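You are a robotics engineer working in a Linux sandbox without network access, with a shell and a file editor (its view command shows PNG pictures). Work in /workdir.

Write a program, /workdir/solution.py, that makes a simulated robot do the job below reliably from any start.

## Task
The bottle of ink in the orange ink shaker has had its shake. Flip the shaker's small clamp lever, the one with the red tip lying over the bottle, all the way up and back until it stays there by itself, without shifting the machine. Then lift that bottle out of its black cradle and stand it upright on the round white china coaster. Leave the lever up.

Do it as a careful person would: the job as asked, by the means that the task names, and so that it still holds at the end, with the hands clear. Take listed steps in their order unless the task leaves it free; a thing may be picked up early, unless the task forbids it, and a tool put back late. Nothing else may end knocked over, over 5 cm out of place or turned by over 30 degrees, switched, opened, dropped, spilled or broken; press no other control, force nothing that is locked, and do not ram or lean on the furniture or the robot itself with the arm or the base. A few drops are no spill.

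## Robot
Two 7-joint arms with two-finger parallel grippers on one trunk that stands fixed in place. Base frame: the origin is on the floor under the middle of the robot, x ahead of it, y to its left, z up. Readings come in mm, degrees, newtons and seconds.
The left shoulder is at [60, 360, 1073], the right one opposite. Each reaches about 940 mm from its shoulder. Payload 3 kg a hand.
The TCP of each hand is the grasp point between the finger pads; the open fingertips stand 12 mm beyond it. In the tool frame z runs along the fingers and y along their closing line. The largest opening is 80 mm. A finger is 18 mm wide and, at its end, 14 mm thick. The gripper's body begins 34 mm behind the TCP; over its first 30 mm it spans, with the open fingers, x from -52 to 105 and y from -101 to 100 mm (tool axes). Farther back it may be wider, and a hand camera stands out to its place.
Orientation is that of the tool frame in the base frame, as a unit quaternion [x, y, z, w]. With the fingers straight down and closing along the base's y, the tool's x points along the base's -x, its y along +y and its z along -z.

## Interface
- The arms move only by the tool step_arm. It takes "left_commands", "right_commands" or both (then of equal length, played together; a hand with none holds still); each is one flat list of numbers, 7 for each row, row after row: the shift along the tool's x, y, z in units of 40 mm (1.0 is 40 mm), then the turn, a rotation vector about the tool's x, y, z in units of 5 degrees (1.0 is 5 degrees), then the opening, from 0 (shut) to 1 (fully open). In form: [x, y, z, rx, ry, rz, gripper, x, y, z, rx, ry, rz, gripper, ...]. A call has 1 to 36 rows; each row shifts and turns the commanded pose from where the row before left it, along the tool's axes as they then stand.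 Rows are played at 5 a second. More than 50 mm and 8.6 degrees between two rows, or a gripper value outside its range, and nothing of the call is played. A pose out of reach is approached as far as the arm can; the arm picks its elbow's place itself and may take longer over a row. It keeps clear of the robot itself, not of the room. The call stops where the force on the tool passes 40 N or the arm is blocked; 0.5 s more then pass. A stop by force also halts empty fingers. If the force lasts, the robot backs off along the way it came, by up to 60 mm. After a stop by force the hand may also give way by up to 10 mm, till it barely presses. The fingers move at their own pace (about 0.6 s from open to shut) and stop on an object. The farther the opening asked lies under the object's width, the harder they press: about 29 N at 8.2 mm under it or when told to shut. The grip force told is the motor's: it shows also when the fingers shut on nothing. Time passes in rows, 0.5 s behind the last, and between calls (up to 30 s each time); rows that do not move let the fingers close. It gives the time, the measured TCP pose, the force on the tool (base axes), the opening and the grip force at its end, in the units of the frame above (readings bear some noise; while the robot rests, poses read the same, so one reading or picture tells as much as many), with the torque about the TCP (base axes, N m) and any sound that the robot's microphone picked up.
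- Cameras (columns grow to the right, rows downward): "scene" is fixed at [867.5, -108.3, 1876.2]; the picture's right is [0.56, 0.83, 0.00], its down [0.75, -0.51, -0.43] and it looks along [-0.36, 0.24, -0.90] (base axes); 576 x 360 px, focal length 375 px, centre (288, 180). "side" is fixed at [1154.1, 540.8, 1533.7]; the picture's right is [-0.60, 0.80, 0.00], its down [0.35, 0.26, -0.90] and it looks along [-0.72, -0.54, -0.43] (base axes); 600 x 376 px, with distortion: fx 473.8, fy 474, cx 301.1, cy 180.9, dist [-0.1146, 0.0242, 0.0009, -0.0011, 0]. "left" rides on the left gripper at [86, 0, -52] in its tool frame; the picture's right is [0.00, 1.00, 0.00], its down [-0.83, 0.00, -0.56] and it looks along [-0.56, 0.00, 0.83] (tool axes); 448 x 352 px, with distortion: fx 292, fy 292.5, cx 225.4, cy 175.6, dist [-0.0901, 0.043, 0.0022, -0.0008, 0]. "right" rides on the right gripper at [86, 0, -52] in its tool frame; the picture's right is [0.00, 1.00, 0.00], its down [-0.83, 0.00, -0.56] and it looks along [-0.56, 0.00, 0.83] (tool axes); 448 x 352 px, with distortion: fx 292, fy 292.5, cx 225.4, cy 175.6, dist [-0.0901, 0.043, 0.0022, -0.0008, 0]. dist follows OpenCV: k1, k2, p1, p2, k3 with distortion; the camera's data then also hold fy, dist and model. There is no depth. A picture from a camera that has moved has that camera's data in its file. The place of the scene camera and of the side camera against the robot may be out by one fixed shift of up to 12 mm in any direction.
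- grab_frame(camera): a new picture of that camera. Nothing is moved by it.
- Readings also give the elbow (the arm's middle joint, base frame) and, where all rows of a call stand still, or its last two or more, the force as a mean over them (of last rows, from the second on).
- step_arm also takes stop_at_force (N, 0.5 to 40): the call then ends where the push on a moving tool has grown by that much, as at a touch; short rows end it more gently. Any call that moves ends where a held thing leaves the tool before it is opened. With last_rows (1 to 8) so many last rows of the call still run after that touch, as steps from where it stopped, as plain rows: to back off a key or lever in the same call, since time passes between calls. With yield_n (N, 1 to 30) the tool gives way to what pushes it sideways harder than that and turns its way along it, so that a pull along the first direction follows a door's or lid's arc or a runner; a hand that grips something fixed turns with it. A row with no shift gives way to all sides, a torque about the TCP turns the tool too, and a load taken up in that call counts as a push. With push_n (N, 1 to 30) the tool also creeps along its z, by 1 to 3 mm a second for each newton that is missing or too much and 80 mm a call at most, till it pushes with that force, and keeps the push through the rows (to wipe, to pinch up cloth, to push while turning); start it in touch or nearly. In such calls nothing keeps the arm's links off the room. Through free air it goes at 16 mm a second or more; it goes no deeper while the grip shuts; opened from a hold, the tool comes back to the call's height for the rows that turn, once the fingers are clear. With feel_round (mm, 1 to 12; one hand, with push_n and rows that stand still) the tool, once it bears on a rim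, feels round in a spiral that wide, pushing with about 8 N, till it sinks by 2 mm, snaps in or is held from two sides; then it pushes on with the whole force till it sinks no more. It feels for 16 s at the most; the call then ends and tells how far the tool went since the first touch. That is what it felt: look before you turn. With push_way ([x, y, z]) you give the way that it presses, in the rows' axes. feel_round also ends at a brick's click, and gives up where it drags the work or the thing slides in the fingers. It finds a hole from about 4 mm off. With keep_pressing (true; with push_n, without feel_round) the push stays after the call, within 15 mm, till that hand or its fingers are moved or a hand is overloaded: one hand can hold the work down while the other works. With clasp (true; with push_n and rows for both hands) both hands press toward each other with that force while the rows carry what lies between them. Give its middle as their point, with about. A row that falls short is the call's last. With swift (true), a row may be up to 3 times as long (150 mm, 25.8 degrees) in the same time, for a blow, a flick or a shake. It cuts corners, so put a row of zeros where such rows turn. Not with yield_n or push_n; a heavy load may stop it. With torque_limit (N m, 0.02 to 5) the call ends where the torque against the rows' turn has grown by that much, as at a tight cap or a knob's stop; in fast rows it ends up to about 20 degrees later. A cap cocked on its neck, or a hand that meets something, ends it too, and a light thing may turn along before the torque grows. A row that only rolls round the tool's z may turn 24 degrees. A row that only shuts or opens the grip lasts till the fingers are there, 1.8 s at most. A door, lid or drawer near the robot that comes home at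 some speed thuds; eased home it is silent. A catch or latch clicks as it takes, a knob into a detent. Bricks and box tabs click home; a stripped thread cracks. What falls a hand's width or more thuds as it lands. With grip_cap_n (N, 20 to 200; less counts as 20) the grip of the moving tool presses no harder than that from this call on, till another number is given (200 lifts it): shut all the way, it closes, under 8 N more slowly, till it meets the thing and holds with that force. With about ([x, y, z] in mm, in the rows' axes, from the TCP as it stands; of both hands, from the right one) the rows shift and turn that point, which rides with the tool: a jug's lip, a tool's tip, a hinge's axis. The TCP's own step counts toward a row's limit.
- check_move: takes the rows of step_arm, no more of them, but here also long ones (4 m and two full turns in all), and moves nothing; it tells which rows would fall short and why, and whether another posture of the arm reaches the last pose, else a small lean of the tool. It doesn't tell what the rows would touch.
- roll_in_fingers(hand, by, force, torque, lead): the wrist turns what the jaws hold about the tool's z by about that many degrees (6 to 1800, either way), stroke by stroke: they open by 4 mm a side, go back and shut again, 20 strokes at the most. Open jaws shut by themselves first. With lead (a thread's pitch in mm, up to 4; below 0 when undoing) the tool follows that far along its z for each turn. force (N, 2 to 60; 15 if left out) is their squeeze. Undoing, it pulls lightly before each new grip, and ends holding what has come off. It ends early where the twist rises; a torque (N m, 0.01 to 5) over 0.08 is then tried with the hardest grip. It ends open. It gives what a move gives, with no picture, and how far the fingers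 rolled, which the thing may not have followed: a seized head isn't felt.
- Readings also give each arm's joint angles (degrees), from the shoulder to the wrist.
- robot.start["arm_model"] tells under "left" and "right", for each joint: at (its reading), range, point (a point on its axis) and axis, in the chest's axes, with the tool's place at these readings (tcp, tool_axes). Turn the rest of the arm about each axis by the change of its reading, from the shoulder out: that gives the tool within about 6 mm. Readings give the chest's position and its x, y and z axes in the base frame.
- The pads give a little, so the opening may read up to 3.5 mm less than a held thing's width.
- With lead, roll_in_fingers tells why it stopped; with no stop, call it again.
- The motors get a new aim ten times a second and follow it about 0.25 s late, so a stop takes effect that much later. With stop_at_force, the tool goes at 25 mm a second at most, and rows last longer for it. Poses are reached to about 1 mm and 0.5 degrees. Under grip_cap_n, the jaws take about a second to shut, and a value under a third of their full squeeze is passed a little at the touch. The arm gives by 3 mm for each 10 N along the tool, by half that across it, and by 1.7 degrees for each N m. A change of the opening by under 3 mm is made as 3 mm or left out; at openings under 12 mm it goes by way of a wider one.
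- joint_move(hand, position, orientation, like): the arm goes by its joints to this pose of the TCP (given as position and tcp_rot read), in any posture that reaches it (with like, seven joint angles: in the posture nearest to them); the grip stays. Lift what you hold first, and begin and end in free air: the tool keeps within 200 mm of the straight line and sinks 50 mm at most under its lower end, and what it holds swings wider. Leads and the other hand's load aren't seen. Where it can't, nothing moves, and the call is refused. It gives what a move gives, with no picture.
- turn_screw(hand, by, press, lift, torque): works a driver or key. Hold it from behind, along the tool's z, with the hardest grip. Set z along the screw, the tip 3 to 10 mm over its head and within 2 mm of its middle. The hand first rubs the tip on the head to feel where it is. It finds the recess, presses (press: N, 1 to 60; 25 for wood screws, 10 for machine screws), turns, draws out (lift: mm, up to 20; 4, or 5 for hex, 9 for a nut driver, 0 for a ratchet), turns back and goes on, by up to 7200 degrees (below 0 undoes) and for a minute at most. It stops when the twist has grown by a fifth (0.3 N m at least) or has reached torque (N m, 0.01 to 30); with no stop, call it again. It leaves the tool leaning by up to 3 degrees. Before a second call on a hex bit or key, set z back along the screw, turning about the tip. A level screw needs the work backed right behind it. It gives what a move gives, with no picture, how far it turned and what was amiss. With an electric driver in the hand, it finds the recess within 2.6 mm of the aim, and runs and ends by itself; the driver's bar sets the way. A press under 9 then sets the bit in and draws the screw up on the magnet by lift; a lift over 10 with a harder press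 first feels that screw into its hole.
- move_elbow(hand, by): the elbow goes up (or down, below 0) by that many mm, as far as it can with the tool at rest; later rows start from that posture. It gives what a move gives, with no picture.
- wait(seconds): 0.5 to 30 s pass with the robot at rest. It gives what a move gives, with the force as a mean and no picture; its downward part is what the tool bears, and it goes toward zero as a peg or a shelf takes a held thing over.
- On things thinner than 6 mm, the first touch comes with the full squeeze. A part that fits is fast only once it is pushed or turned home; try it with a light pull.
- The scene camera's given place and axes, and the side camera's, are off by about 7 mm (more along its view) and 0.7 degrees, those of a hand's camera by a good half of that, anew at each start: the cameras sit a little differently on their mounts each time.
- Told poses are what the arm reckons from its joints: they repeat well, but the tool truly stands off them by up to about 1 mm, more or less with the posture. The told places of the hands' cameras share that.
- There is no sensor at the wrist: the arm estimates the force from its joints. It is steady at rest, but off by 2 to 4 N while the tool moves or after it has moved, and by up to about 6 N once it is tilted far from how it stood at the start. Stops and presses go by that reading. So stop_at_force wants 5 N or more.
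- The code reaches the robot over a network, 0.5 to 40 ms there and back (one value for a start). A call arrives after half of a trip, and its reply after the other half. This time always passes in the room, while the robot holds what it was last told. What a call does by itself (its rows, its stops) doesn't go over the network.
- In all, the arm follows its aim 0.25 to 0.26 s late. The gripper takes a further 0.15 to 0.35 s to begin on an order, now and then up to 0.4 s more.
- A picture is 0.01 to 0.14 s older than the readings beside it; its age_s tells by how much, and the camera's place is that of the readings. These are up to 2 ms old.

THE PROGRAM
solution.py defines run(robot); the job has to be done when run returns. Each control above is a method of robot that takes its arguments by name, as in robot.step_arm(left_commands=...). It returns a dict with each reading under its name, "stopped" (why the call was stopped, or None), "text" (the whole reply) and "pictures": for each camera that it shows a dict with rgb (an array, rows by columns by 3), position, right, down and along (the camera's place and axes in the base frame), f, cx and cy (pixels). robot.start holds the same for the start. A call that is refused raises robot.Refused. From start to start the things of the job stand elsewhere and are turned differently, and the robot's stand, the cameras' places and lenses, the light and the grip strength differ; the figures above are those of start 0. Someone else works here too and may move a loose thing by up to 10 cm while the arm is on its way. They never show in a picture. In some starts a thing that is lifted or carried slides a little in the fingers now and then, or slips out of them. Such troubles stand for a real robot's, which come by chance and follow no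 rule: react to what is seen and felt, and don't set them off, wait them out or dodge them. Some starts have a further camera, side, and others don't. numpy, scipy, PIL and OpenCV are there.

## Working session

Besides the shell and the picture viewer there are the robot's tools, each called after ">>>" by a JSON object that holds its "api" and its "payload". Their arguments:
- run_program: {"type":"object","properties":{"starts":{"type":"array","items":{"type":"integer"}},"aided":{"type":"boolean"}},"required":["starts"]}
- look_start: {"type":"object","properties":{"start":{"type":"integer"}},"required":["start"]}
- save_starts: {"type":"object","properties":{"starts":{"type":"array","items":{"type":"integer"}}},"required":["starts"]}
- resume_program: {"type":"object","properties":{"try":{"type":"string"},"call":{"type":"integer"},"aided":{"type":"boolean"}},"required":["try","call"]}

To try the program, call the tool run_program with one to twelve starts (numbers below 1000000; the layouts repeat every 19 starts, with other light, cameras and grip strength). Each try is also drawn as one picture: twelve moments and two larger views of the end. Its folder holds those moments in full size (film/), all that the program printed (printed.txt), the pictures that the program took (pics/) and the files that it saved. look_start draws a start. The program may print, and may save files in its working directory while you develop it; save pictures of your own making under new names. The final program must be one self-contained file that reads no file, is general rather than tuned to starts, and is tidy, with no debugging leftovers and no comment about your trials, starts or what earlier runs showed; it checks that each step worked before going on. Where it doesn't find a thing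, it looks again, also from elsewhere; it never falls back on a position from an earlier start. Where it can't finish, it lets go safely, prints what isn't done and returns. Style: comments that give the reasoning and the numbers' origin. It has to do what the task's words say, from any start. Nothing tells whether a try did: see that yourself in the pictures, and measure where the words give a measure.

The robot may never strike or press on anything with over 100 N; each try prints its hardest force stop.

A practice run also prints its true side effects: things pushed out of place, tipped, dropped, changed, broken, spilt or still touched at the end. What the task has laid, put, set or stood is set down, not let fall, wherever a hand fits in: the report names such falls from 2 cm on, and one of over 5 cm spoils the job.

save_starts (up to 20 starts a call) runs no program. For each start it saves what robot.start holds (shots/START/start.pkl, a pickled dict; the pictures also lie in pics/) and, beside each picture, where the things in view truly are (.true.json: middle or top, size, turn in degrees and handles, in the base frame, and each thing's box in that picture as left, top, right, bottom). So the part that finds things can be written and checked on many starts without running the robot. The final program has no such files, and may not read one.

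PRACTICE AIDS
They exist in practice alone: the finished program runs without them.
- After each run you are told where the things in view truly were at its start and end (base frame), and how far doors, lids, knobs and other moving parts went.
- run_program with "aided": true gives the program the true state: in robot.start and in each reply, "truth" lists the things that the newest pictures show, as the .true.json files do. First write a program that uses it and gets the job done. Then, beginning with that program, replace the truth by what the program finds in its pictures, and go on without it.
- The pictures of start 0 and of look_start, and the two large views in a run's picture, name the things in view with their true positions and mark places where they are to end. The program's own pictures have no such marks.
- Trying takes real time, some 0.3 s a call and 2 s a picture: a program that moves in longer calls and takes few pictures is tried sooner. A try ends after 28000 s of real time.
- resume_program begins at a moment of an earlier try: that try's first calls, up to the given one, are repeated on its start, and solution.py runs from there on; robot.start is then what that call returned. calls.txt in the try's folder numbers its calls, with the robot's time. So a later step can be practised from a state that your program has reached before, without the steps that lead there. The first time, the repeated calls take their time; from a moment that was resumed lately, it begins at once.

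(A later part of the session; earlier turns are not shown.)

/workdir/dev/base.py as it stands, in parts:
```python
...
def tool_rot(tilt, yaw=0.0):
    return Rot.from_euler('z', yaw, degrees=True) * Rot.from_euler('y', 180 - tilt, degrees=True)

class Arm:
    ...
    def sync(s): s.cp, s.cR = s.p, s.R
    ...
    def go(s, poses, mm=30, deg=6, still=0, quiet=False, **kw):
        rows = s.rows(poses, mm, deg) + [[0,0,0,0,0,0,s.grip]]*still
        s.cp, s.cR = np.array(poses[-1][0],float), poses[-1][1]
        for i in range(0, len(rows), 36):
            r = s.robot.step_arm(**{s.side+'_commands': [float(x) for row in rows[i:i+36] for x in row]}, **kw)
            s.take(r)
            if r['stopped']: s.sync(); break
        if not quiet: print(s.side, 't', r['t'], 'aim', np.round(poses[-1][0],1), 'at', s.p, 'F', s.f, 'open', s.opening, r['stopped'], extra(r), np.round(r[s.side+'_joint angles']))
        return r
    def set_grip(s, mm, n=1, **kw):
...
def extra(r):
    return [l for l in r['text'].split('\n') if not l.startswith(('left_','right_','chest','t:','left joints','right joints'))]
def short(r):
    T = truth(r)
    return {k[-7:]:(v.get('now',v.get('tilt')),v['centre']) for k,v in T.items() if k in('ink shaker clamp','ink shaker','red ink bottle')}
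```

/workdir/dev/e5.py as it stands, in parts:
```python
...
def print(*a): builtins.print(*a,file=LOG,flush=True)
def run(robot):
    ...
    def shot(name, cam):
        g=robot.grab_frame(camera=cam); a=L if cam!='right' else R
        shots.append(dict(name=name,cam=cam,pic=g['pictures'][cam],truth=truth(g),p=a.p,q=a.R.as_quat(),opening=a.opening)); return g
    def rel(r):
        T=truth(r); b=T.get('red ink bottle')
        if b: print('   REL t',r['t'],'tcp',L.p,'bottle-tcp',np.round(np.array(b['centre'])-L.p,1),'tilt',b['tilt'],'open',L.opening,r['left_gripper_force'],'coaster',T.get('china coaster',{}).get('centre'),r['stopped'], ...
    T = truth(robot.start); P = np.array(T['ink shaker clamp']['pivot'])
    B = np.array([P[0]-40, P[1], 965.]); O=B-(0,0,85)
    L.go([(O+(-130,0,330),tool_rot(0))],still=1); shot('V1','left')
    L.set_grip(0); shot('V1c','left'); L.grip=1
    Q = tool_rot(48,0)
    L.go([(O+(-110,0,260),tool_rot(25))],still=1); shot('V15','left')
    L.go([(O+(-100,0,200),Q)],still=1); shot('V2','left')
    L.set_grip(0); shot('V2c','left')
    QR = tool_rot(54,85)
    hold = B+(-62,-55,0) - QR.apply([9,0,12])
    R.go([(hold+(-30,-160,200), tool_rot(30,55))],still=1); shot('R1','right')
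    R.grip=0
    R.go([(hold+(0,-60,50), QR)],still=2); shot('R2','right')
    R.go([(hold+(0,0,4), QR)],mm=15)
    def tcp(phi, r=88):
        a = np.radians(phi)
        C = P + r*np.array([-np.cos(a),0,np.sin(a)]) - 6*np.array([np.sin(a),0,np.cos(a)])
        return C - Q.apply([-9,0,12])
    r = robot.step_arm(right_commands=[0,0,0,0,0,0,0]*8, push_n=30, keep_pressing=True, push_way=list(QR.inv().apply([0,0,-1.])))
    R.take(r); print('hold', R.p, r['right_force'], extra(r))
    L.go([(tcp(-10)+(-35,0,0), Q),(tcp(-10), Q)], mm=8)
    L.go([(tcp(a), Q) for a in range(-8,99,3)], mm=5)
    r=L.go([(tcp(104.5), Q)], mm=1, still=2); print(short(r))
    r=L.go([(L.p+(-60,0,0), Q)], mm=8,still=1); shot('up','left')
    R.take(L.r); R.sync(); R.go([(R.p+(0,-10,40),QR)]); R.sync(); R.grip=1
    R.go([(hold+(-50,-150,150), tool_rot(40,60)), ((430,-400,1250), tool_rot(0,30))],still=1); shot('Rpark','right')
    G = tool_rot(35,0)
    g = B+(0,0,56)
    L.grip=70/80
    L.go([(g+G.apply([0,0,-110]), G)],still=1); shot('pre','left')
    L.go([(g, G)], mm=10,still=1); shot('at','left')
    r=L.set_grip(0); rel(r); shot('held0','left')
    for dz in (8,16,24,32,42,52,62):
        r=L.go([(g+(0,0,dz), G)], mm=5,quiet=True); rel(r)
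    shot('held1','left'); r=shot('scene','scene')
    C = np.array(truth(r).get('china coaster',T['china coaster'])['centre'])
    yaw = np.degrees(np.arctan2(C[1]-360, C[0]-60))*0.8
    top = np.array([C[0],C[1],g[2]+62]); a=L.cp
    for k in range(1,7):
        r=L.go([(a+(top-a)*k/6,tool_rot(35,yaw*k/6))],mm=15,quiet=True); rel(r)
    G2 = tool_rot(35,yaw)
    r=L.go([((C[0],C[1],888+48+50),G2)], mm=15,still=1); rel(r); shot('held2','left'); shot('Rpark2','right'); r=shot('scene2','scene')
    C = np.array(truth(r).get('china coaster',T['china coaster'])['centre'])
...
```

```bash
cd /workdir; python3 - <<'E'
s=open('dev/base.py').read()
s=s.replace("            if r['stopped']: s.sync(); break\n","            if r['stopped']: s.sync(); break\n            if 'out of reach' in r['text']: print('SHORT', extra(r)); raise SystemExit\n")
open('dev/base.py','w').write(s)
s=open('dev/e5.py').read()
s=s.replace("""    Q = tool_rot(48,0)
    L.go([(O+(-110,0,260),tool_rot(25))],still=1); shot('V15','left')
    L.go([(O+(-100,0,200),Q)],still=1); shot('V2','left')
""","""    Q = tool_rot(48)*Rot.from_euler('x',28,degrees=True)
    L.go([(O+(-100,25,205),Q)],still=1); shot('V2','left')
""")
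s=s.replace("QR = tool_rot(54,85)","QR = tool_rot(57,90)").replace("B+(-62,-55,0)","B+(-62,-48,0)")
s=s.replace("return C - Q.apply([-9,0,12])","return C - Q.apply([-8,7,12])")
s=s.replace("""    R.go([(hold+(0,0,4), QR)],mm=15)
""","""    R.go([(hold+(0,0,10), QR)],mm=15)
    R.go([(hold+(0,0,-12), QR)],mm=2,stop_at_force=10)
""").replace("push_n=30","push_n=28").replace("[0,0,0,0,0,0,0]*8","[0,0,0,0,0,0,0]*6")
s=s.replace("""    L.go([(tcp(-10)+(-35,0,0), Q),(tcp(-10), Q)], mm=8)
    L.go([(tcp(a), Q) for a in range(-8,99,3)], mm=5)
    r=L.go([(tcp(104.5), Q)], mm=1, still=2); print(short(r))
""","""    shot('V3','left')
    L.go([(tcp(-10)+(-35,10,0), Q),(tcp(-10), Q)], mm=8); f0=L.f; last=-10; fs=[]
    for phi in [5,20,45,75,92,96,98,100,101,102,103,104,105,106,107,108,109,110]:
        r = L.go([(tcp(a), Q) for a in np.arange(last+1,phi+1,1)[::-3][::-1]], mm=5, still=2, quiet=True); last=phi
        a=np.radians(phi); fn=-(L.f-f0)@np.array([np.sin(a),0,np.cos(a)])
        print('   phi', phi, 'fn %.1f'%fn, np.round(L.f-f0,1), np.round(L.p-L.cp,1), short(r), r['right_force'], extra(r), r['stopped'])
        if phi>=97 and fn>np.median(fs[-4:])+4 or r['stopped']: break
        if phi<=98: fs.append(fn)
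""")
s=s.replace("r=L.go([(L.p+(-60,0,0), Q)], mm=8,still=1); shot('up','left')","r=L.go([(L.p+(-70,25,15), Q)], mm=12,still=1); shot('up','left')")
s=s.replace("for dz in (8,16,24,32,42,52,62):","for dz in (42,62):").replace("mm=5,quiet=True); rel(r)\n    shot('held1'","mm=6,quiet=True); rel(r)\n    shot('held1'")
s=s.replace("R.go([(R.p+(0,-10,40),QR)])","R.go([(R.p+(0,-10,55),QR)])")
open('dev/e5.py','w').write(s)
E
cat dev/base.py dev/e5.py > solution.py
```

```text
(no output)
```

>>> {"api": "run_program", "payload": {"starts": [1,2], "aided": true}}

```text
start 1: the program ran to its end; ended at 81 s after 65 calls; force stops 0; side effects: none; picture: runs/008_start1/film.png
truly, at the start (base frame, mm): ink shaker clamp middle [718.0, 130.0, 1065.0], turned to -2.5 degrees (shut -100.0, open 0.0); red ink bottle middle [736.0, 130.0, 1014.0], turned 90.0 degrees; china coaster middle [568.0, -285.0, 884.0], turned 2.0 degrees
truly, at the end (base frame, mm): ink shaker clamp middle [786.0, 130.0, 1120.0], turned to -100.0 degrees (shut -100.0, open 0.0); red ink bottle middle [567.0, -285.0, 929.0], turned 49.0 degrees; china coaster middle [568.0, -285.0, 884.0], turned 2.0 degrees; blue brayer middle [728.0, -311.0, 900.0], turned -90.0 degrees; red brayer middle [728.0, -451.0, 900.0], turned -90.0 degrees; blue brayer roller middle [816.0, -310.0, 902.0], turned to -0.6 degrees (shut 0.0, open 360.0); fish lino block middle [826.0, -130.0, 882.0], turned -87.0 degrees; red brayer roller middle [816.0, -450.0, 902.0], turned to -0.6 degrees (shut 0.0, open 360.0); inking bench left drawer middle [759.0, -103.0, 760.0], slid to 0.0 (shut 0.0, open 360.0); ink shaker cradle middle [749.0, 130.0, 992.0], slid to 0.0 (shut -6.0, open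 6.0); ink shaker power switch middle [621.0, 170.0, 923.0], turned to 0.0 degrees (shut 0.0, open 90.0); ink shaker middle [736.0, 130.0, 922.0], turned -90.0 degrees
truly, parts that move: ink shaker clamp turns from -100 (shut) to 0 (open) degrees: -2.5 at the start, -100 to -2.5 on the way, -100 at the end; ink shaker cradle slides from -6 (shut) to 6 (open) mm: -0 at the start, -0 to 0.6 on the way, 0 at the end; ink shaker power switch turns from 0 (shut) to 90 (open) degrees: 0 at the start, 0 to 0 on the way, 0 at the end; inking bench left drawer slides from 0 (shut) to 360 (open) mm: 0 at the start, 0 to 0 on the way, 0 at the end; blue brayer roller turns from 0 (shut) to 360 (open) degrees: -0.6 at the start, -0.6 to -0.6 on the way, -0.6 at the end; red brayer roller turns from 0 (shut) to 360 (open) degrees: -0.6 at the start, -0.6 to -0.6 on the way, -0.6 at the end

start 2: the program ran to its end; ended at 83 s after 66 calls; force stops 0; side effects: none; picture: runs/008_start2/film.png
truly, at the start (base frame, mm): ink shaker clamp middle [768.0, 80.0, 1065.0], turned to -2.5 degrees (shut -100.0, open 0.0); red ink bottle middle [786.0, 80.0, 1014.0], turned 90.0 degrees; china coaster middle [664.0, -121.0, 884.0], turned -109.0 degrees; ink shaker power switch middle [671.0, 120.0, 923.0], turned to 0.0 degrees (shut 0.0, open 90.0); ink shaker cradle middle [799.0, 80.0, 992.0], slid to -0.0 (shut -6.0, open 6.0)
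truly, at the end (base frame, mm): ink shaker clamp middle [836.0, 80.0, 1120.0], turned to -100.0 degrees (shut -100.0, open 0.0); red ink bottle middle [665.0, -122.0, 929.0], turned 59.0 degrees; china coaster middle [664.0, -121.0, 884.0], turned -109.0 degrees; ink shaker power switch middle [672.0, 120.0, 923.0], turned to 0.0 degrees (shut 0.0, open 90.0); ink shaker cradle middle [799.0, 80.0, 992.0], slid to -0.0 (shut -6.0, open 6.0); ink shaker middle [786.0, 80.0, 922.0], turned -90.0 degrees; fish lino block middle [876.0, -180.0, 882.0], turned -87.0 degrees; blue brayer middle [778.0, -361.0, 900.0], turned -90.0 degrees; inking bench left drawer middle [809.0, -153.0, 760.0], slid to 0.0 (shut 0.0, open 360.0); blue brayer roller middle [866.0, -360.0, 902.0], turned to -0.6 degrees (shut 0.0, open 360.0); teal ink bottle middle [1006.0, -115.0, 921.0], turned -90.0 degrees; red brayer middle [778.0, -501.0, 900.0], turned -90.0 degrees; ink shaker cord middle [1022.0, 68.0, 895.0]
truly, parts that move: ink shaker clamp turns from -100 (shut) to 0 (open) degrees: -2.5 at the start, -100 to -2.5 on the way, -100 at the end; ink shaker power switch turns from 0 (shut) to 90 (open) degrees: 0 at the start, 0 to 0 on the way, 0 at the end; ink shaker cradle slides from -6 (shut) to 6 (open) mm: -0 at the start, -0 to 0.9 on the way, -0 at the end; inking bench left drawer slides from 0 (shut) to 360 (open) mm: 0 at the start, 0 to 0 on the way, 0 at the end; blue brayer roller turns from 0 (shut) to 360 (open) degrees: -0.6 at the start, -0.6 to -0.6 on the way, -0.6 at the end; red brayer roller turns from 0 (shut) to 360 (open) degrees: -0.6 at the start, -0.6 to -0.6 on the way, -0.6 at the end
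```

```bash
cd /workdir; cat > dev/sum5.sh <<'E'
for d in "$@"; do echo "== $d $(grep -h 'SHORT\|^hold\|passed its' $d/log.txt | cut -c1-120)"; grep '  phi' $d/log.txt | python3 -c "
import sys,re
o=[]
for l in sys.stdin:
    m=re.search(r'phi (\d+) fn (\S+) \[ *\S+ +(\S+).*clamp.: \((\S+),',l); o.append('%s:%s/%s@%s'%(m[1],m[2],m[3],m[4][1:]))
print(' '.join(o))"; grep REL $d/log.txt | python3 -c "
import sys,re
o=[];last=None
for l in sys.stdin:
    m=re.search(r'REL t (\S+) .*bottle-tcp \[ *(\S+) +(\S+) +(\S+?) *\] tilt (\d+) open (\S+) \S+ coaster (\[.*?\]|None)',l)
    k=[float(m[i]) for i in (2,3,4,5,6)]
    if last is None or max(abs(a-b) for a,b in zip(k,last[0]))>1.8 or m[7]!=last[1] and m[7]!='None': o.append('t%s %s %s'%(m[1],k,m[7] if last is None or m[7]!=last[1] else '')); last=(k,m[7])
print(' | '.join(o))"; done
E
bash dev/sum5.sh runs/008_*; cat > dev/shots.py <<'E'
import sys,pickle,cv2,numpy as np
out,cols,scale=sys.argv[1],int(sys.argv[2]),float(sys.argv[3]); names=sys.argv[4].split(',')
ims=[]
for d in sys.argv[5:]:
    for s in pickle.load(open(d+'/shots.pkl','rb')):
        if s['name'] in names or names==['all']:
            im=cv2.resize(s['pic']['rgb'][...,::-1],(int(448*scale),int(352*scale)),interpolation=cv2.INTER_CUBIC); cv2.putText(im,d.split('/')[-1]+' '+s['name'],(5,15),0,0.45,(0,255,0),1); ims.append(im)
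while len(ims)%cols: ims.append(ims[0]*0)
cv2.imwrite(out,np.vstack([np.hstack(ims[i:i+cols]) for i in range(0,len(ims),cols)]))
E
python3 dev/shots.py v/a.png 4 1 V1,V1c,V2,V3,R1,R2,up,Rpark,pre,held1,held2,Rpark2 runs/008_start2
```

```text
== runs/008_start1 hold [675.9  77.4 978.8] [0.0, 2.1, 28.2] []
5:18.6/-1.1@6.1 20:16.2/0.6@20.3 45:13.8/0.8@42.6 75:17.6/-0.2@71.1 92:15.8/-1.4@87.6 96:17.2/-0.7@91.8 98:15.9/-0.9@93.4 100:15.8/-0.4@95.4 101:16.0/-0.4@96.3 102:15.7/-0.8@97.0 103:15.5/-0.3@97.9 104:15.7/-0.8@98.8 105:16.5/-1.@100.0 106:18.7/-0.9@100.0 107:22.4/-1.@100.0
t59.4 [-0.3, -0.7, -7.0, 0.0, 36.3] [568.0, -285.0, 884.0] | t67.1 [-0.3, -0.7, -9.2, 0.0, 36.3]  | t73.7 [-0.6, -0.5, -12.1, 1.0, 36.3]  | t79.1 [-0.5, -0.3, -11.8, 0.0, 70.2]  | t81.2 [38.2, -34.0, -85.4, 0.0, 70.2] 
== runs/008_start2 hold [725.5  27.3 978.9] [-2.8, -2.7, 28.4] []
5:22.0/2.4@4.8 20:18.0/-1.1@18.7 45:17.4/1.6@40.6 75:20.5/-1.@69.3 92:19.1/-1.@86.4 96:20.2/0.1@90.6 98:20.2/-1.1@92.9 100:20.3/-0.7@94.6 101:20.0/-1.5@95.6 102:18.8/-1.@96.3 103:21.2/-2.3@97.3 104:19.8/-0.9@98.2 105:20.0/-1.4@99.2 106:20.2/0.2@100.0 107:22.9/0.6@100.0 108:26.9/1.3@100.0
t62.6 [0.4, -0.3, -7.4, 0.0, 36.8] [664.0, -121.0, 884.0] | t80.5 [-0.4, 0.2, -7.5, 0.0, 69.6]  | t82.6 [44.6, -26.0, -81.6, 0.0, 69.6] 
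```

View /workdir/v/a.png

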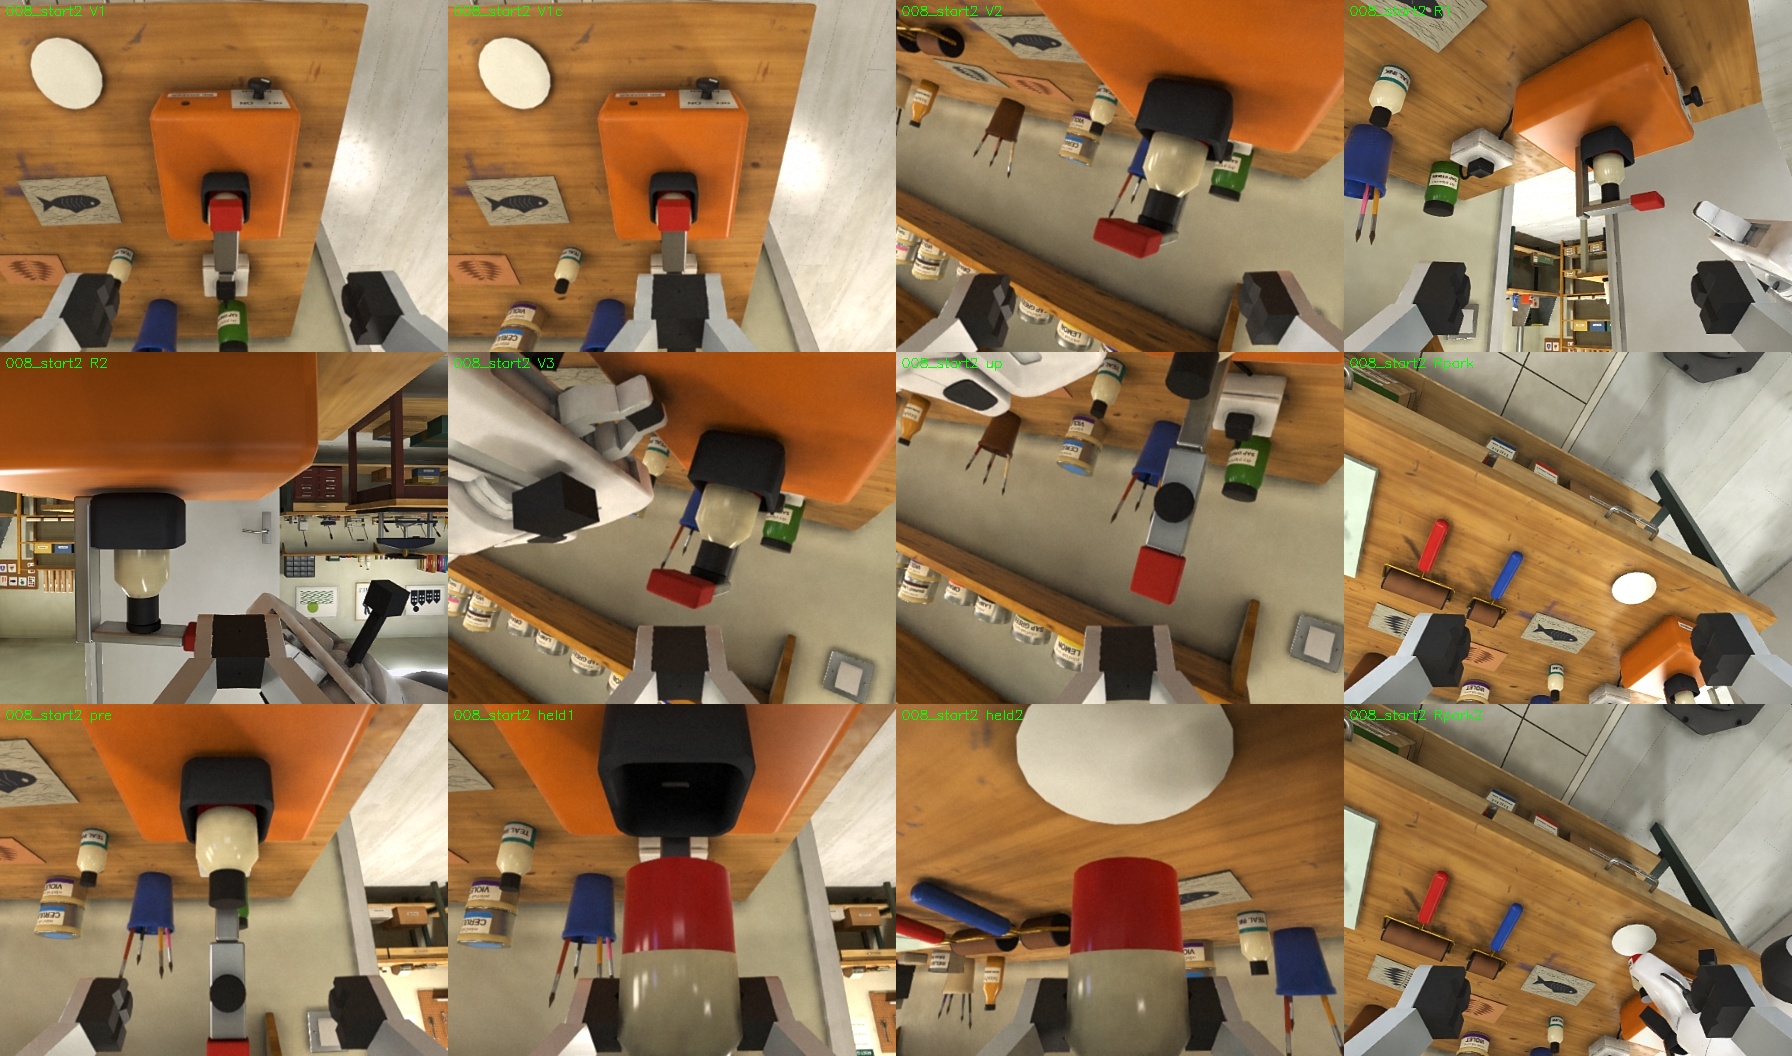

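>>> {"api": "run_program", "payload": {"starts": [4,5,6,7,9,10,11,13,14,15,16,17], "aided": true}}

```text
start 4: the program ran to its end; ended at 81 s after 65 calls; force stops 0; side effects: none; picture: runs/009_start4/film.png
truly, at the start (base frame, mm): ink shaker clamp middle [718.0, 130.0, 1065.0], turned to -2.5 degrees (shut -100.0, open 0.0); red ink bottle middle [736.0, 130.0, 1014.0], turned 90.0 degrees; china coaster middle [600.0, -46.0, 884.0], turned 56.0 degrees; ink shaker power switch middle [621.0, 170.0, 923.0], turned to 0.0 degrees (shut 0.0, open 90.0)
truly, at the end (base frame, mm): ink shaker clamp middle [786.0, 130.0, 1120.0], turned to -100.0 degrees (shut -100.0, open 0.0); red ink bottle middle [601.0, -47.0, 929.0], turned 60.0 degrees; china coaster middle [600.0, -46.0, 884.0], turned 56.0 degrees; ink shaker power switch middle [621.0, 170.0, 923.0], turned to 0.0 degrees (shut 0.0, open 90.0); ink shaker cradle middle [749.0, 130.0, 992.0], slid to -0.0 (shut -6.0, open 6.0); ink shaker middle [736.0, 130.0, 922.0], turned -90.0 degrees; fish lino block middle [826.0, -130.0, 882.0], turned -87.0 degrees; inking bench left drawer middle [759.0, -103.0, 760.0], slid to 0.0 (shut 0.0, open 360.0); blue brayer middle [728.0, -311.0, 900.0], turned -90.0 degrees; blue brayer roller middle [816.0, -310.0, 902.0], turned to -0.6 degrees (shut 0.0, open 360.0); teal ink bottle middle [956.0, -65.0, 921.0], turned -90.0 degrees; red brayer middle [728.0, -451.0, 900.0], turned -90.0 degrees
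truly, parts that move: ink shaker clamp turns from -100 (shut) to 0 (open) degrees: -2.5 at the start, -100 to -2.5 on the way, -100 at the end; ink shaker power switch turns from 0 (shut) to 90 (open) degrees: 0 at the start, 0 to 0 on the way, 0 at the end; ink shaker cradle slides from -6 (shut) to 6 (open) mm: -0 at the start, -0 to 0.6 on the way, -0 at the end; inking bench left drawer slides from 0 (shut) to 360 (open) mm: 0 at the start, 0 to 0 on the way, 0 at the end; blue brayer roller turns from 0 (shut) to 360 (open) degrees: -0.6 at the start, -0.6 to -0.6 on the way, -0.6 at the end

start 5: the program ran to its end; ended at 83 s after 63 calls; force stops 0; side effects: none; picture: runs/009_start5/film.png
truly, at the start (base frame, mm): ink shaker clamp middle [718.0, 130.0, 1065.0], turned to -2.5 degrees (shut -100.0, open 0.0); red ink bottle middle [736.0, 130.0, 1014.0], turned 90.0 degrees; china coaster middle [686.0, -188.0, 884.0], turned 84.0 degrees
truly, at the end (base frame, mm): ink shaker clamp middle [785.0, 130.0, 1120.0], turned to -100.0 degrees (shut -100.0, open 0.0); red ink bottle middle [688.0, -189.0, 929.0], turned 57.0 degrees; china coaster middle [686.0, -188.0, 884.0], turned 84.0 degrees; blue brayer middle [728.0, -311.0, 900.0], turned -90.0 degrees; fish lino block middle [826.0, -130.0, 882.0], turned -87.0 degrees; blue brayer roller middle [816.0, -310.0, 902.0], turned to -0.6 degrees (shut 0.0, open 360.0); inking bench left drawer middle [759.0, -103.0, 760.0], slid to 0.0 (shut 0.0, open 360.0); ink shaker cradle middle [749.0, 130.0, 992.0], slid to -0.0 (shut -6.0, open 6.0); red brayer middle [728.0, -451.0, 900.0], turned -90.0 degrees; ink shaker middle [736.0, 130.0, 922.0], turned -90.0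 degrees; teal ink bottle middle [956.0, -65.0, 921.0], turned -90.0 degrees; ink shaker power switch middle [621.0, 170.0, 923.0], turned to 0.0 degrees (shut 0.0, open 90.0); red brayer roller middle [816.0, -450.0, 902.0], turned to -0.6 degrees (shut 0.0, open 360.0); embossing plate middle [1006.0, -270.0, 882.0], turned -90.0 degrees; ink shaker cord middle [972.0, 118.0, 895.0]
truly, parts that move: ink shaker clamp turns from -100 (shut) to 0 (open) degrees: -2.5 at the start, -100 to -2.5 on the way, -100 at the end; ink shaker cradle slides from -6 (shut) to 6 (open) mm: -0 at the start, -0 to 0.4 on the way, -0 at the end; ink shaker power switch turns from 0 (shut) to 90 (open) degrees: 0 at the start, 0 to 0 on the way, 0 at the end; inking bench left drawer slides from 0 (shut) to 360 (open) mm: 0 at the start, 0 to 0 on the way, 0 at the end; blue brayer roller turns from 0 (shut) to 360 (open) degrees: -0.6 at the start, -0.6 to -0.6 on the way, -0.6 at the end; red brayer roller turns from 0 (shut) to 360 (open) degrees: -0.6 at the start, -0.6 to -0.6 on the way, -0.6 at the end

start 6: the program ran to its end; ended at 79 s after 63 calls; force stops 0; side effects: settled red tipped; picture: runs/009_start6/film.png
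truly, at the start (base frame, mm): ink shaker clamp middle [718.0, 130.0, 1065.0], turned to -2.5 degrees (shut -100.0, open 0.0); red ink bottle middle [736.0, 130.0, 1014.0], turned 90.0 degrees; china coaster middle [591.0, -107.0, 884.0], turned 65.0 degrees
truly, at the end (base frame, mm): ink shaker clamp middle [786.0, 130.0, 1120.0], turned to -100.0 degrees (shut -100.0, open 0.0); red ink bottle middle [714.0, 100.0, 1021.0], turned 176.0 degrees; china coaster middle [591.0, -107.0, 884.0], turned 65.0 degrees; ink shaker power switch middle [621.0, 170.0, 923.0], turned to 0.0 degrees (shut 0.0, open 90.0); ink shaker cradle middle [749.0, 130.0, 992.0], slid to -0.0 (shut -6.0, open 6.0); ink shaker middle [736.0, 130.0, 922.0], turned -90.0 degrees; blue brayer middle [728.0, -310.0, 900.0], turned -90.0 degrees; fish lino block middle [826.0, -130.0, 882.0], turned -87.0 degrees; inking bench left drawer middle [759.0, -103.0, 760.0], slid to 0.0 (shut 0.0, open 360.0); blue brayer roller middle [816.0, -310.0, 902.0], turned to -0.6 degrees (shut 0.0, open 360.0); red brayer middle [728.0, -450.0, 900.0], turned -90.0 degrees; teal ink bottle middle [956.0, -65.0, 921.0], turned -90.0 degrees
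truly, parts that move: ink shaker clamp turns from -100 (shut) to 0 (open) degrees: -2.5 at the start, -100 to -2.5 on the way, -100 at the end; ink shaker cradle slides from -6 (shut) to 6 (open) mm: -0 at the start, -0.1 to 1.5 on the way, -0 at the end; ink shaker power switch turns from 0 (shut) to 90 (open) degrees: 0 at the start, 0 to 0 on the way, 0 at the end; inking bench left drawer slides from 0 (shut) to 360 (open) mm: 0 at the start, 0 to 0 on the way, 0 at the end; blue brayer roller turns from 0 (shut) to 360 (open) degrees: -0.6 at the start, -0.6 to -0.6 on the way, -0.6 at the end; red brayer roller turns from 0 (shut) to 360 (open) degrees: -0.6 at the start, -0.6 to -0.6 on the way, -0.6 at the end

start 7: the program ran to its end; ended at 82 s after 65 calls; force stops 0; side effects: none; picture: runs/009_start7/film.png
truly, at the start (base frame, mm): ink shaker clamp middle [718.0, 130.0, 1065.0], turned to -2.5 degrees (shut -100.0, open 0.0); red ink bottle middle [736.0, 130.0, 1014.0], turned 90.0 degrees; china coaster middle [633.0, -80.0, 884.0], turned 136.0 degrees; ink shaker cradle middle [749.0, 130.0, 992.0], slid to -0.0 (shut -6.0, open 6.0); ink shaker power switch middle [621.0, 170.0, 923.0], turned to 0.0 degrees (shut 0.0, open 90.0); ink shaker middle [736.0, 130.0, 922.0], turned -90.0 degrees
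truly, at the end (base frame, mm): ink shaker clamp middle [786.0, 130.0, 1120.0], turned to -100.0 degrees (shut -100.0, open 0.0); red ink bottle middle [634.0, -81.0, 929.0], turned 59.0 degrees; china coaster middle [633.0, -80.0, 884.0], turned 136.0 degrees; ink shaker power switch middle [621.0, 170.0, 923.0], turned to 0.0 degrees (shut 0.0, open 90.0); ink shaker cradle middle [749.0, 130.0, 992.0], slid to -0.0 (shut -6.0, open 6.0); ink shaker middle [736.0, 130.0, 922.0], turned -90.0 degrees; fish lino block middle [826.0, -130.0, 882.0], turned -87.0 degrees; blue brayer middle [728.0, -311.0, 900.0], turned -90.0 degrees; inking bench left drawer middle [759.0, -103.0, 760.0], slid to 0.0 (shut 0.0, open 360.0); blue brayer roller middle [816.0, -310.0, 902.0], turned to -0.6 degrees (shut 0.0, open 360.0); teal ink bottle middle [956.0, -65.0, 921.0], turned -90.0 degrees; red brayer middle [728.0, -451.0, 900.0], turned -90.0 degrees; ink shaker cord middle [972.0, 118.0, 895.0]
truly, parts that move: ink shaker clamp turns from -100 (shut) to 0 (open) degrees: -2.5 at the start, -100 to -2.5 on the way, -100 at the end; ink shaker cradle slides from -6 (shut) to 6 (open) mm: -0 at the start, -0 to 0.4 on the way, -0 at the end; ink shaker power switch turns from 0 (shut) to 90 (open) degrees: 0 at the start, 0 to 0 on the way, 0 at the end; inking bench left drawer slides from 0 (shut) to 360 (open) mm: 0 at the start, 0 to 0 on the way, 0 at the end; blue brayer roller turns from 0 (shut) to 360 (open) degrees: -0.6 at the start, -0.6 to -0.6 on the way, -0.6 at the end; red brayer roller turns from 0 (shut) to 360 (open) degrees: -0.6 at the start, -0.6 to -0.6 on the way, -0.6 at the end

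start 9: the program ran to its end; ended at 82 s after 64 calls; force stops 0; side effects: none; picture: runs/009_start9/film.png
truly, at the start (base frame, mm): ink shaker clamp middle [718.0, 130.0, 1065.0], turned to -2.5 degrees (shut -100.0, open 0.0); red ink bottle middle [736.0, 130.0, 1014.0], turned 90.0 degrees; china coaster middle [660.0, -195.0, 884.0], turned 150.0 degrees
truly, at the end (base frame, mm): ink shaker clamp middle [786.0, 130.0, 1120.0], turned to -100.0 degrees (shut -100.0, open 0.0); red ink bottle middle [662.0, -194.0, 929.0], turned 56.0 degrees; china coaster middle [660.0, -195.0, 884.0], turned 150.0 degrees; blue brayer middle [728.0, -311.0, 900.0], turned -90.0 degrees; fish lino block middle [826.0, -130.0, 882.0], turned -87.0 degrees; blue brayer roller middle [816.0, -310.0, 902.0], turned to -0.6 degrees (shut 0.0, open 360.0); inking bench left drawer middle [759.0, -103.0, 760.0], slid to 0.0 (shut 0.0, open 360.0); red brayer middle [728.0, -451.0, 900.0], turned -90.0 degrees; ink shaker cradle middle [749.0, 130.0, 992.0], slid to -0.0 (shut -6.0, open 6.0); ink shaker middle [736.0, 130.0, 922.0], turned -90.0 degrees; ink shaker power switch middle [621.0, 170.0, 923.0], turned to 0.0 degrees (shut 0.0, open 90.0); red brayer roller middle [816.0, -450.0, 902.0], turned to -0.6 degrees (shut 0.0, open 360.0); teal ink bottle middle [956.0, -65.0, 921.0], turned -90.0 degrees; embossing plate middle [1006.0, -270.0, 882.0], turned -90.0 degrees
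truly, parts that move: ink shaker clamp turns from -100 (shut) to 0 (open) degrees: -2.5 at the start, -100 to -2.5 on the way, -100 at the end; ink shaker cradle slides from -6 (shut) to 6 (open) mm: -0 at the start, -0.3 to 0.4 on the way, -0 at the end; ink shaker power switch turns from 0 (shut) to 90 (open) degrees: 0 at the start, 0 to 0 on the way, 0 at the end; inking bench left drawer slides from 0 (shut) to 360 (open) mm: 0 at the start, 0 to 0 on the way, 0 at the end; blue brayer roller turns from 0 (shut) to 360 (open) degrees: -0.6 at the start, -0.6 to -0.6 on the way, -0.6 at the end; red brayer roller turns from 0 (shut) to 360 (open) degrees: -0.6 at the start, -0.6 to -0.6 on the way, -0.6 at the end

start 10: the program ran to its end; ended at 79 s after 60 calls; force stops 0; side effects: none; picture: runs/009_start10/film.png
truly, at the start (base frame, mm): ink shaker clamp middle [768.0, 130.0, 1065.0], turned to -2.5 degrees (shut -100.0, open 0.0); red ink bottle middle [786.0, 130.0, 1014.0], turned 90.0 degrees; china coaster middle [719.0, -136.0, 884.0], turned -156.0 degrees
truly, at the end (base frame, mm): ink shaker clamp middle [836.0, 130.0, 1120.0], turned to -100.0 degrees (shut -100.0, open 0.0); red ink bottle middle [719.0, -136.0, 929.0], turned 60.0 degrees; china coaster middle [719.0, -136.0, 884.0], turned -156.0 degrees; fish lino block middle [876.0, -130.0, 882.0], turned -87.0 degrees; blue brayer middle [778.0, -311.0, 900.0], turned -90.0 degrees; ink shaker cradle middle [799.0, 130.0, 992.0], slid to 0.0 (shut -6.0, open 6.0); ink shaker middle [786.0, 130.0, 922.0], turned -90.0 degrees; inking bench left drawer middle [809.0, -103.0, 760.0], slid to 0.0 (shut 0.0, open 360.0); ink shaker power switch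 middle [671.0, 170.0, 923.0], turned to 0.0 degrees (shut 0.0, open 90.0); blue brayer roller middle [866.0, -310.0, 902.0], turned to -0.6 degrees (shut 0.0, open 360.0); teal ink bottle middle [1006.0, -65.0, 921.0], turned -90.0 degrees; red brayer middle [778.0, -451.0, 900.0], turned -90.0 degrees; red brayer roller middle [866.0, -450.0, 902.0], turned to -0.6 degrees (shut 0.0, open 360.0); ink shaker cord middle [1022.0, 118.0, 895.0]; embossing plate middle [1056.0, -270.0, 882.0], turned -90.0 degrees; ink shaker plug middle [1046.0, 130.0, 923.0], turned 90.0 degrees
truly, parts that move: ink shaker clamp turns from -100 (shut) to 0 (open) degrees: -2.5 at the start, -100 to -2.5 on the way, -100 at the end; ink shaker cradle slides from -6 (shut) to 6 (open) mm: -0 at the start, -0.1 to 0.5 on the way, 0 at the end; ink shaker power switch turns from 0 (shut) to 90 (open) degrees: 0 at the start, 0 to 0 on the way, 0 at the end; inking bench left drawer slides from 0 (shut) to 360 (open) mm: 0 at the start, 0 to 0 on the way, 0 at the end; blue brayer roller turns from 0 (shut) to 360 (open) degrees: -0.6 at the start, -0.6 to -0.6 on the way, -0.6 at the end; red brayer roller turns from 0 (shut) to 360 (open) degrees: -0.6 at the start, -0.6 to -0.6 on the way, -0.6 at the end

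start 11: the program ran to its end; ended at 82 s after 65 calls; force stops 0; side effects: none; picture: runs/009_start11/film.png
truly, at the start (base frame, mm): ink shaker clamp middle [718.0, 130.0, 1065.0], turned to -2.5 degrees (shut -100.0, open 0.0); red ink bottle middle [736.0, 130.0, 1014.0], turned 90.0 degrees; china coaster middle [712.0, -58.0, 884.0], turned 179.0 degrees; blue brayer middle [728.0, -310.0, 900.0], turned -90.0 degrees; ink shaker power switch middle [621.0, 170.0, 923.0], turned to 0.0 degrees (shut 0.0, open 90.0); ink shaker cradle middle [749.0, 130.0, 992.0], slid to -0.0 (shut -6.0, open 6.0)
truly, at the end (base frame, mm): ink shaker clamp middle [786.0, 130.0, 1120.0], turned to -100.0 degrees (shut -100.0, open 0.0); red ink bottle middle [713.0, -58.0, 929.0], turned 64.0 degrees; china coaster middle [712.0, -58.0, 884.0], turned 179.0 degrees; ink shaker cradle middle [749.0, 130.0, 992.0], slid to 0.0 (shut -6.0, open 6.0); ink shaker middle [736.0, 130.0, 922.0], turned -90.0 degrees; fish lino block middle [826.0, -130.0, 882.0], turned -87.0 degrees; ink shaker power switch middle [621.0, 170.0, 923.0], turned to 0.0 degrees (shut 0.0, open 90.0); inking bench left drawer middle [759.0, -103.0, 760.0], slid to 0.0 (shut 0.0, open 360.0); blue brayer middle [728.0, -310.0, 900.0], turned -90.0 degrees; teal ink bottle middle [956.0, -65.0, 921.0], turned -90.0 degrees; blue brayer roller middle [816.0, -310.0, 902.0], turned to -0.6 degrees (shut 0.0, open 360.0); ink shaker cord middle [972.0, 118.0, 895.0]; ink shaker plug middle [996.0, 130.0, 923.0], turned 90.0 degrees; red brayer middle [728.0, -450.0, 900.0], turned -90.0 degrees; embossing plate middle [1006.0, -270.0, 882.0], turned -90.0 degrees;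 round brush middle [1114.0, -43.0, 993.0], turned 90.0 degrees
truly, parts that move: ink shaker clamp turns from -100 (shut) to 0 (open) degrees: -2.5 at the start, -100 to -2.5 on the way, -100 at the end; ink shaker power switch turns from 0 (shut) to 90 (open) degrees: 0 at the start, 0 to 0 on the way, 0 at the end; ink shaker cradle slides from -6 (shut) to 6 (open) mm: -0 at the start, -0 to 0.8 on the way, 0 at the end; inking bench left drawer slides from 0 (shut) to 360 (open) mm: 0 at the start, 0 to 0 on the way, 0 at the end; blue brayer roller turns from 0 (shut) to 360 (open) degrees: -0.6 at the start, -0.6 to -0.6 on the way, -0.6 at the end; red brayer roller turns from 0 (shut) to 360 (open) degrees: -0.6 at the start, -0.6 to -0.6 on the way, -0.6 at the end

start 13: the program ran to its end; ended at 77 s after 62 calls; force stops 0; side effects: none; picture: runs/009_start13/film.png
truly, at the start (base frame, mm): ink shaker clamp middle [718.0, 80.0, 1065.0], turned to -2.5 degrees (shut -100.0, open 0.0); red ink bottle middle [736.0, 80.0, 1014.0], turned 90.0 degrees; china coaster middle [596.0, -167.0, 884.0], turned -104.0 degrees; ink shaker power switch middle [621.0, 120.0, 923.0], turned to 0.0 degrees (shut 0.0, open 90.0); ink shaker cradle middle [749.0, 80.0, 992.0], slid to -0.0 (shut -6.0, open 6.0)
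truly, at the end (base frame, mm): ink shaker clamp middle [785.0, 80.0, 1120.0], turned to -100.0 degrees (shut -100.0, open 0.0); red ink bottle middle [598.0, -167.0, 929.0], turned 54.0 degrees; china coaster middle [596.0, -167.0, 884.0], turned -104.0 degrees; ink shaker power switch middle [621.0, 120.0, 923.0], turned to 0.0 degrees (shut 0.0, open 90.0); blue brayer middle [728.0, -361.0, 900.0], turned -90.0 degrees; ink shaker cradle middle [749.0, 80.0, 992.0], slid to -0.0 (shut -6.0, open 6.0); ink shaker middle [736.0, 80.0, 922.0], turned -90.0 degrees; fish lino block middle [826.0, -180.0, 882.0], turned -87.0 degrees; inking bench left drawer middle [759.0, -153.0, 760.0], slid to 0.0 (shut 0.0, open 360.0); blue brayer roller middle [816.0, -360.0, 902.0], turned to -0.6 degrees (shut 0.0, open 360.0); red brayer middle [728.0, -501.0, 900.0], turned -90.0 degrees; teal ink bottle middle [956.0, -115.0, 921.0], turned -90.0 degrees
truly, parts that move: ink shaker clamp turns from -100 (shut) to 0 (open) degrees: -2.5 at the start, -100 to -2.5 on the way, -100 at the end; ink shaker power switch turns from 0 (shut) to 90 (open) degrees: 0 at the start, 0 to 0 on the way, 0 at the end; ink shaker cradle slides from -6 (shut) to 6 (open) mm: -0 at the start, -0 to 0.5 on the way, -0 at the end; inking bench left drawer slides from 0 (shut) to 360 (open) mm: 0 at the start, 0 to 0 on the way, 0 at the end; blue brayer roller turns from 0 (shut) to 360 (open) degrees: -0.6 at the start, -0.6 to -0.6 on the way, -0.6 at the end; red brayer roller turns from 0 (shut) to 360 (open) degrees: -0.6 at the start, -0.6 to -0.6 on the way, -0.6 at the end

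start 14: the program ran to its end; ended at 77 s after 61 calls; force stops 0; side effects: none; picture: runs/009_start14/film.png
truly, at the start (base frame, mm): ink shaker clamp middle [718.0, 130.0, 1065.0], turned to -2.5 degrees (shut -100.0, open 0.0); red ink bottle middle [736.0, 130.0, 1014.0], turned 90.0 degrees; china coaster middle [582.0, -114.0, 884.0], turned 169.0 degrees; ink shaker cradle middle [749.0, 130.0, 992.0], slid to -0.0 (shut -6.0, open 6.0); ink shaker power switch middle [621.0, 170.0, 923.0], turned to 0.0 degrees (shut 0.0, open 90.0); blue brayer middle [728.0, -311.0, 900.0], turned -90.0 degrees
truly, at the end (base frame, mm): ink shaker clamp middle [785.0, 130.0, 1120.0], turned to -100.0 degrees (shut -100.0, open 0.0); red ink bottle middle [583.0, -114.0, 929.0], turned 56.0 degrees; china coaster middle [582.0, -114.0, 884.0], turned 169.0 degrees; ink shaker power switch middle [621.0, 170.0, 923.0], turned to 0.0 degrees (shut 0.0, open 90.0); blue brayer middle [728.0, -311.0, 900.0], turned -90.0 degrees; ink shaker cradle middle [749.0, 130.0, 992.0], slid to -0.0 (shut -6.0, open 6.0); ink shaker middle [736.0, 130.0, 922.0], turned -90.0 degrees; fish lino block middle [826.0, -130.0, 882.0], turned -87.0 degrees; inking bench left drawer middle [759.0, -103.0, 760.0], slid to 0.0 (shut 0.0, open 360.0); blue brayer roller middle [816.0, -310.0, 902.0], turned to -0.6 degrees (shut 0.0, open 360.0); red brayer middle [728.0, -451.0, 900.0], turned -90.0 degrees; teal ink bottle middle [956.0, -65.0, 921.0], turned -90.0 degrees
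truly, parts that move: ink shaker clamp turns from -100 (shut) to 0 (open) degrees: -2.5 at the start, -100 to -2.5 on the way, -100 at the end; ink shaker cradle slides from -6 (shut) to 6 (open) mm: -0 at the start, -0.1 to 0.2 on the way, -0 at the end; ink shaker power switch turns from 0 (shut) to 90 (open) degrees: 0 at the start, 0 to 0 on the way, 0 at the end; inking bench left drawer slides from 0 (shut) to 360 (open) mm: 0 at the start, 0 to 0 on the way, 0 at the end; blue brayer roller turns from 0 (shut) to 360 (open) degrees: -0.6 at the start, -0.6 to -0.6 on the way, -0.6 at the end; red brayer roller turns from 0 (shut) to 360 (open) degrees: -0.6 at the start, -0.6 to -0.6 on the way, -0.6 at the end

start 15: the program ran to its end; ended at 82 s after 65 calls; force stops 0; side effects: none; picture: runs/009_start15/film.png
truly, at the start (base frame, mm): ink shaker clamp middle [718.0, 130.0, 1065.0], turned to -2.5 degrees (shut -100.0, open 0.0); red ink bottle middle [736.0, 130.0, 1014.0], turned 90.0 degrees; china coaster middle [651.0, -143.0, 884.0], turned -85.0 degrees; blue brayer middle [728.0, -310.0, 900.0], turned -90.0 degrees
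truly, at the end (base frame, mm): ink shaker clamp middle [786.0, 130.0, 1120.0], turned to -100.0 degrees (shut -100.0, open 0.0); red ink bottle middle [651.0, -144.0, 929.0], turned 58.0 degrees; china coaster middle [651.0, -143.0, 884.0], turned -85.0 degrees; blue brayer middle [728.0, -310.0, 900.0], turned -90.0 degrees; fish lino block middle [826.0, -130.0, 882.0], turned -87.0 degrees; ink shaker cradle middle [749.0, 130.0, 992.0], slid to 0.0 (shut -6.0, open 6.0); ink shaker middle [736.0, 130.0, 922.0], turned -90.0 degrees; inking bench left drawer middle [759.0, -103.0, 760.0], slid to 0.0 (shut 0.0, open 360.0); ink shaker power switch middle [622.0, 170.0, 923.0], turned to 0.0 degrees (shut 0.0, open 90.0); blue brayer roller middle [816.0, -310.0, 902.0], turned to -0.6 degrees (shut 0.0, open 360.0); red brayer middle [728.0, -450.0, 900.0], turned -90.0 degrees; teal ink bottle middle [956.0, -65.0, 921.0], turned -90.0 degrees; red brayer roller middle [816.0, -450.0, 902.0], turned to -0.6 degrees (shut 0.0, open 360.0); embossing plate middle [1006.0, -270.0, 882.0], turned -90.0 degrees; ink shaker cord middle [972.0, 118.0, 895.0]
truly, parts that move: ink shaker clamp turns from -100 (shut) to 0 (open) degrees: -2.5 at the start, -100 to -2.5 on the way, -100 at the end; ink shaker cradle slides from -6 (shut) to 6 (open) mm: -0 at the start, -0 to 0.7 on the way, 0 at the end; ink shaker power switch turns from 0 (shut) to 90 (open) degrees: 0 at the start, 0 to 0 on the way, 0 at the end; inking bench left drawer slides from 0 (shut) to 360 (open) mm: 0 at the start, 0 to 0 on the way, 0 at the end; blue brayer roller turns from 0 (shut) to 360 (open) degrees: -0.6 at the start, -0.6 to -0.6 on the way, -0.6 at the end; red brayer roller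 turns from 0 (shut) to 360 (open) degrees: -0.6 at the start, -0.6 to -0.6 on the way, -0.6 at the end

start 16: the program ran to its end; ended at 77 s after 61 calls; force stops 0; side effects: none; picture: runs/009_start16/film.png
truly, at the start (base frame, mm): ink shaker clamp middle [718.0, 180.0, 1065.0], turned to -2.5 degrees (shut -100.0, open 0.0); red ink bottle middle [736.0, 180.0, 1014.0], turned 90.0 degrees; china coaster middle [654.0, -37.0, 884.0], turned 21.0 degrees
truly, at the end (base frame, mm): ink shaker clamp middle [785.0, 180.0, 1120.0], turned to -100.0 degrees (shut -100.0, open 0.0); red ink bottle middle [656.0, -38.0, 929.0], turned 63.0 degrees; china coaster middle [654.0, -37.0, 884.0], turned 21.0 degrees; ink shaker cradle middle [749.0, 180.0, 992.0], slid to -0.0 (shut -6.0, open 6.0); ink shaker middle [736.0, 180.0, 922.0], turned -90.0 degrees; ink shaker power switch middle [621.0, 220.0, 923.0], turned to 0.0 degrees (shut 0.0, open 90.0); fish lino block middle [826.0, -80.0, 882.0], turned -87.0 degrees; blue brayer middle [728.0, -261.0, 900.0], turned -90.0 degrees; inking bench left drawer middle [759.0, -53.0, 760.0], slid to 0.0 (shut 0.0, open 360.0); blue brayer roller middle [816.0, -260.0, 902.0], turned to -0.6 degrees (shut 0.0, open 360.0); teal ink bottle middle [956.0, -15.0, 921.0], turned -90.0 degrees; red brayer middle [728.0, -401.0, 900.0], turned -90.0 degrees; ink shaker cord middle [972.0, 168.0, 895.0]; ink shaker plug middle [996.0, 180.0, 923.0], turned 90.0 degrees
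truly, parts that move: ink shaker clamp turns from -100 (shut) to 0 (open) degrees: -2.5 at the start, -100 to -2.5 on the way, -100 at the end; ink shaker cradle slides from -6 (shut) to 6 (open) mm: -0 at the start, -0.4 to 0.1 on the way, -0 at the end; ink shaker power switch turns from 0 (shut) to 90 (open) degrees: 0 at the start, 0 to 0 on the way, 0 at the end; inking bench left drawer slides from 0 (shut) to 360 (open) mm: 0 at the start, 0 to 0 on the way, 0 at the end; blue brayer roller turns from 0 (shut) to 360 (open) degrees: -0.6 at the start, -0.6 to -0.6 on the way, -0.6 at the end; red brayer roller turns from 0 (shut) to 360 (open) degrees: -0.6 at the start, -0.6 to -0.6 on the way, -0.6 at the end

start 17: the program ran to its end; ended at 77 s after 61 calls; force stops 0; side effects: none; picture: runs/009_start17/film.png
truly, at the start (base frame, mm): ink shaker clamp middle [768.0, 80.0, 1065.0], turned to -2.5 degrees (shut -100.0, open 0.0); red ink bottle middle [786.0, 80.0, 1014.0], turned 90.0 degrees; china coaster middle [748.0, -78.0, 884.0], turned 103.0 degrees; ink shaker power switch middle [671.0, 120.0, 923.0], turned to 0.0 degrees (shut 0.0, open 90.0)
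truly, at the end (base frame, mm): ink shaker clamp middle [835.0, 80.0, 1120.0], turned to -100.0 degrees (shut -100.0, open 0.0); red ink bottle middle [749.0, -78.0, 929.0], turned 64.0 degrees; china coaster middle [748.0, -78.0, 884.0], turned 103.0 degrees; ink shaker cradle middle [799.0, 80.0, 992.0], slid to -0.0 (shut -6.0, open 6.0); ink shaker middle [786.0, 80.0, 922.0], turned -90.0 degrees; ink shaker power switch middle [671.0, 120.0, 923.0], turned to 0.0 degrees (shut 0.0, open 90.0); fish lino block middle [876.0, -180.0, 882.0], turned -87.0 degrees; inking bench left drawer middle [809.0, -153.0, 760.0], slid to 0.0 (shut 0.0, open 360.0); teal ink bottle middle [1006.0, -115.0, 921.0], turned -90.0 degrees; blue brayer middle [778.0, -361.0, 900.0], turned -90.0 degrees; ink shaker cord middle [1022.0, 68.0, 895.0]; blue brayer roller middle [866.0, -360.0, 902.0], turned to -0.6 degrees (shut 0.0, open 360.0); ink shaker plug middle [1046.0, 80.0, 923.0], turned 90.0 degrees
truly, parts that move: ink shaker clamp turns from -100 (shut) to 0 (open) degrees: -2.5 at the start, -100 to -2.5 on the way, -100 at the end; ink shaker power switch turns from 0 (shut) to 90 (open) degrees: 0 at the start, 0 to 0 on the way, 0 at the end; ink shaker cradle slides from -6 (shut) to 6 (open) mm: -0 at the start, -0.1 to 0.4 on the way, -0 at the end; inking bench left drawer slides from 0 (shut) to 360 (open) mm: 0 at the start, 0 to 0 on the way, 0 at the end; blue brayer roller turns from 0 (shut) to 360 (open) degrees: -0.6 at the start, -0.6 to -0.6 on the way, -0.6 at the end
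```

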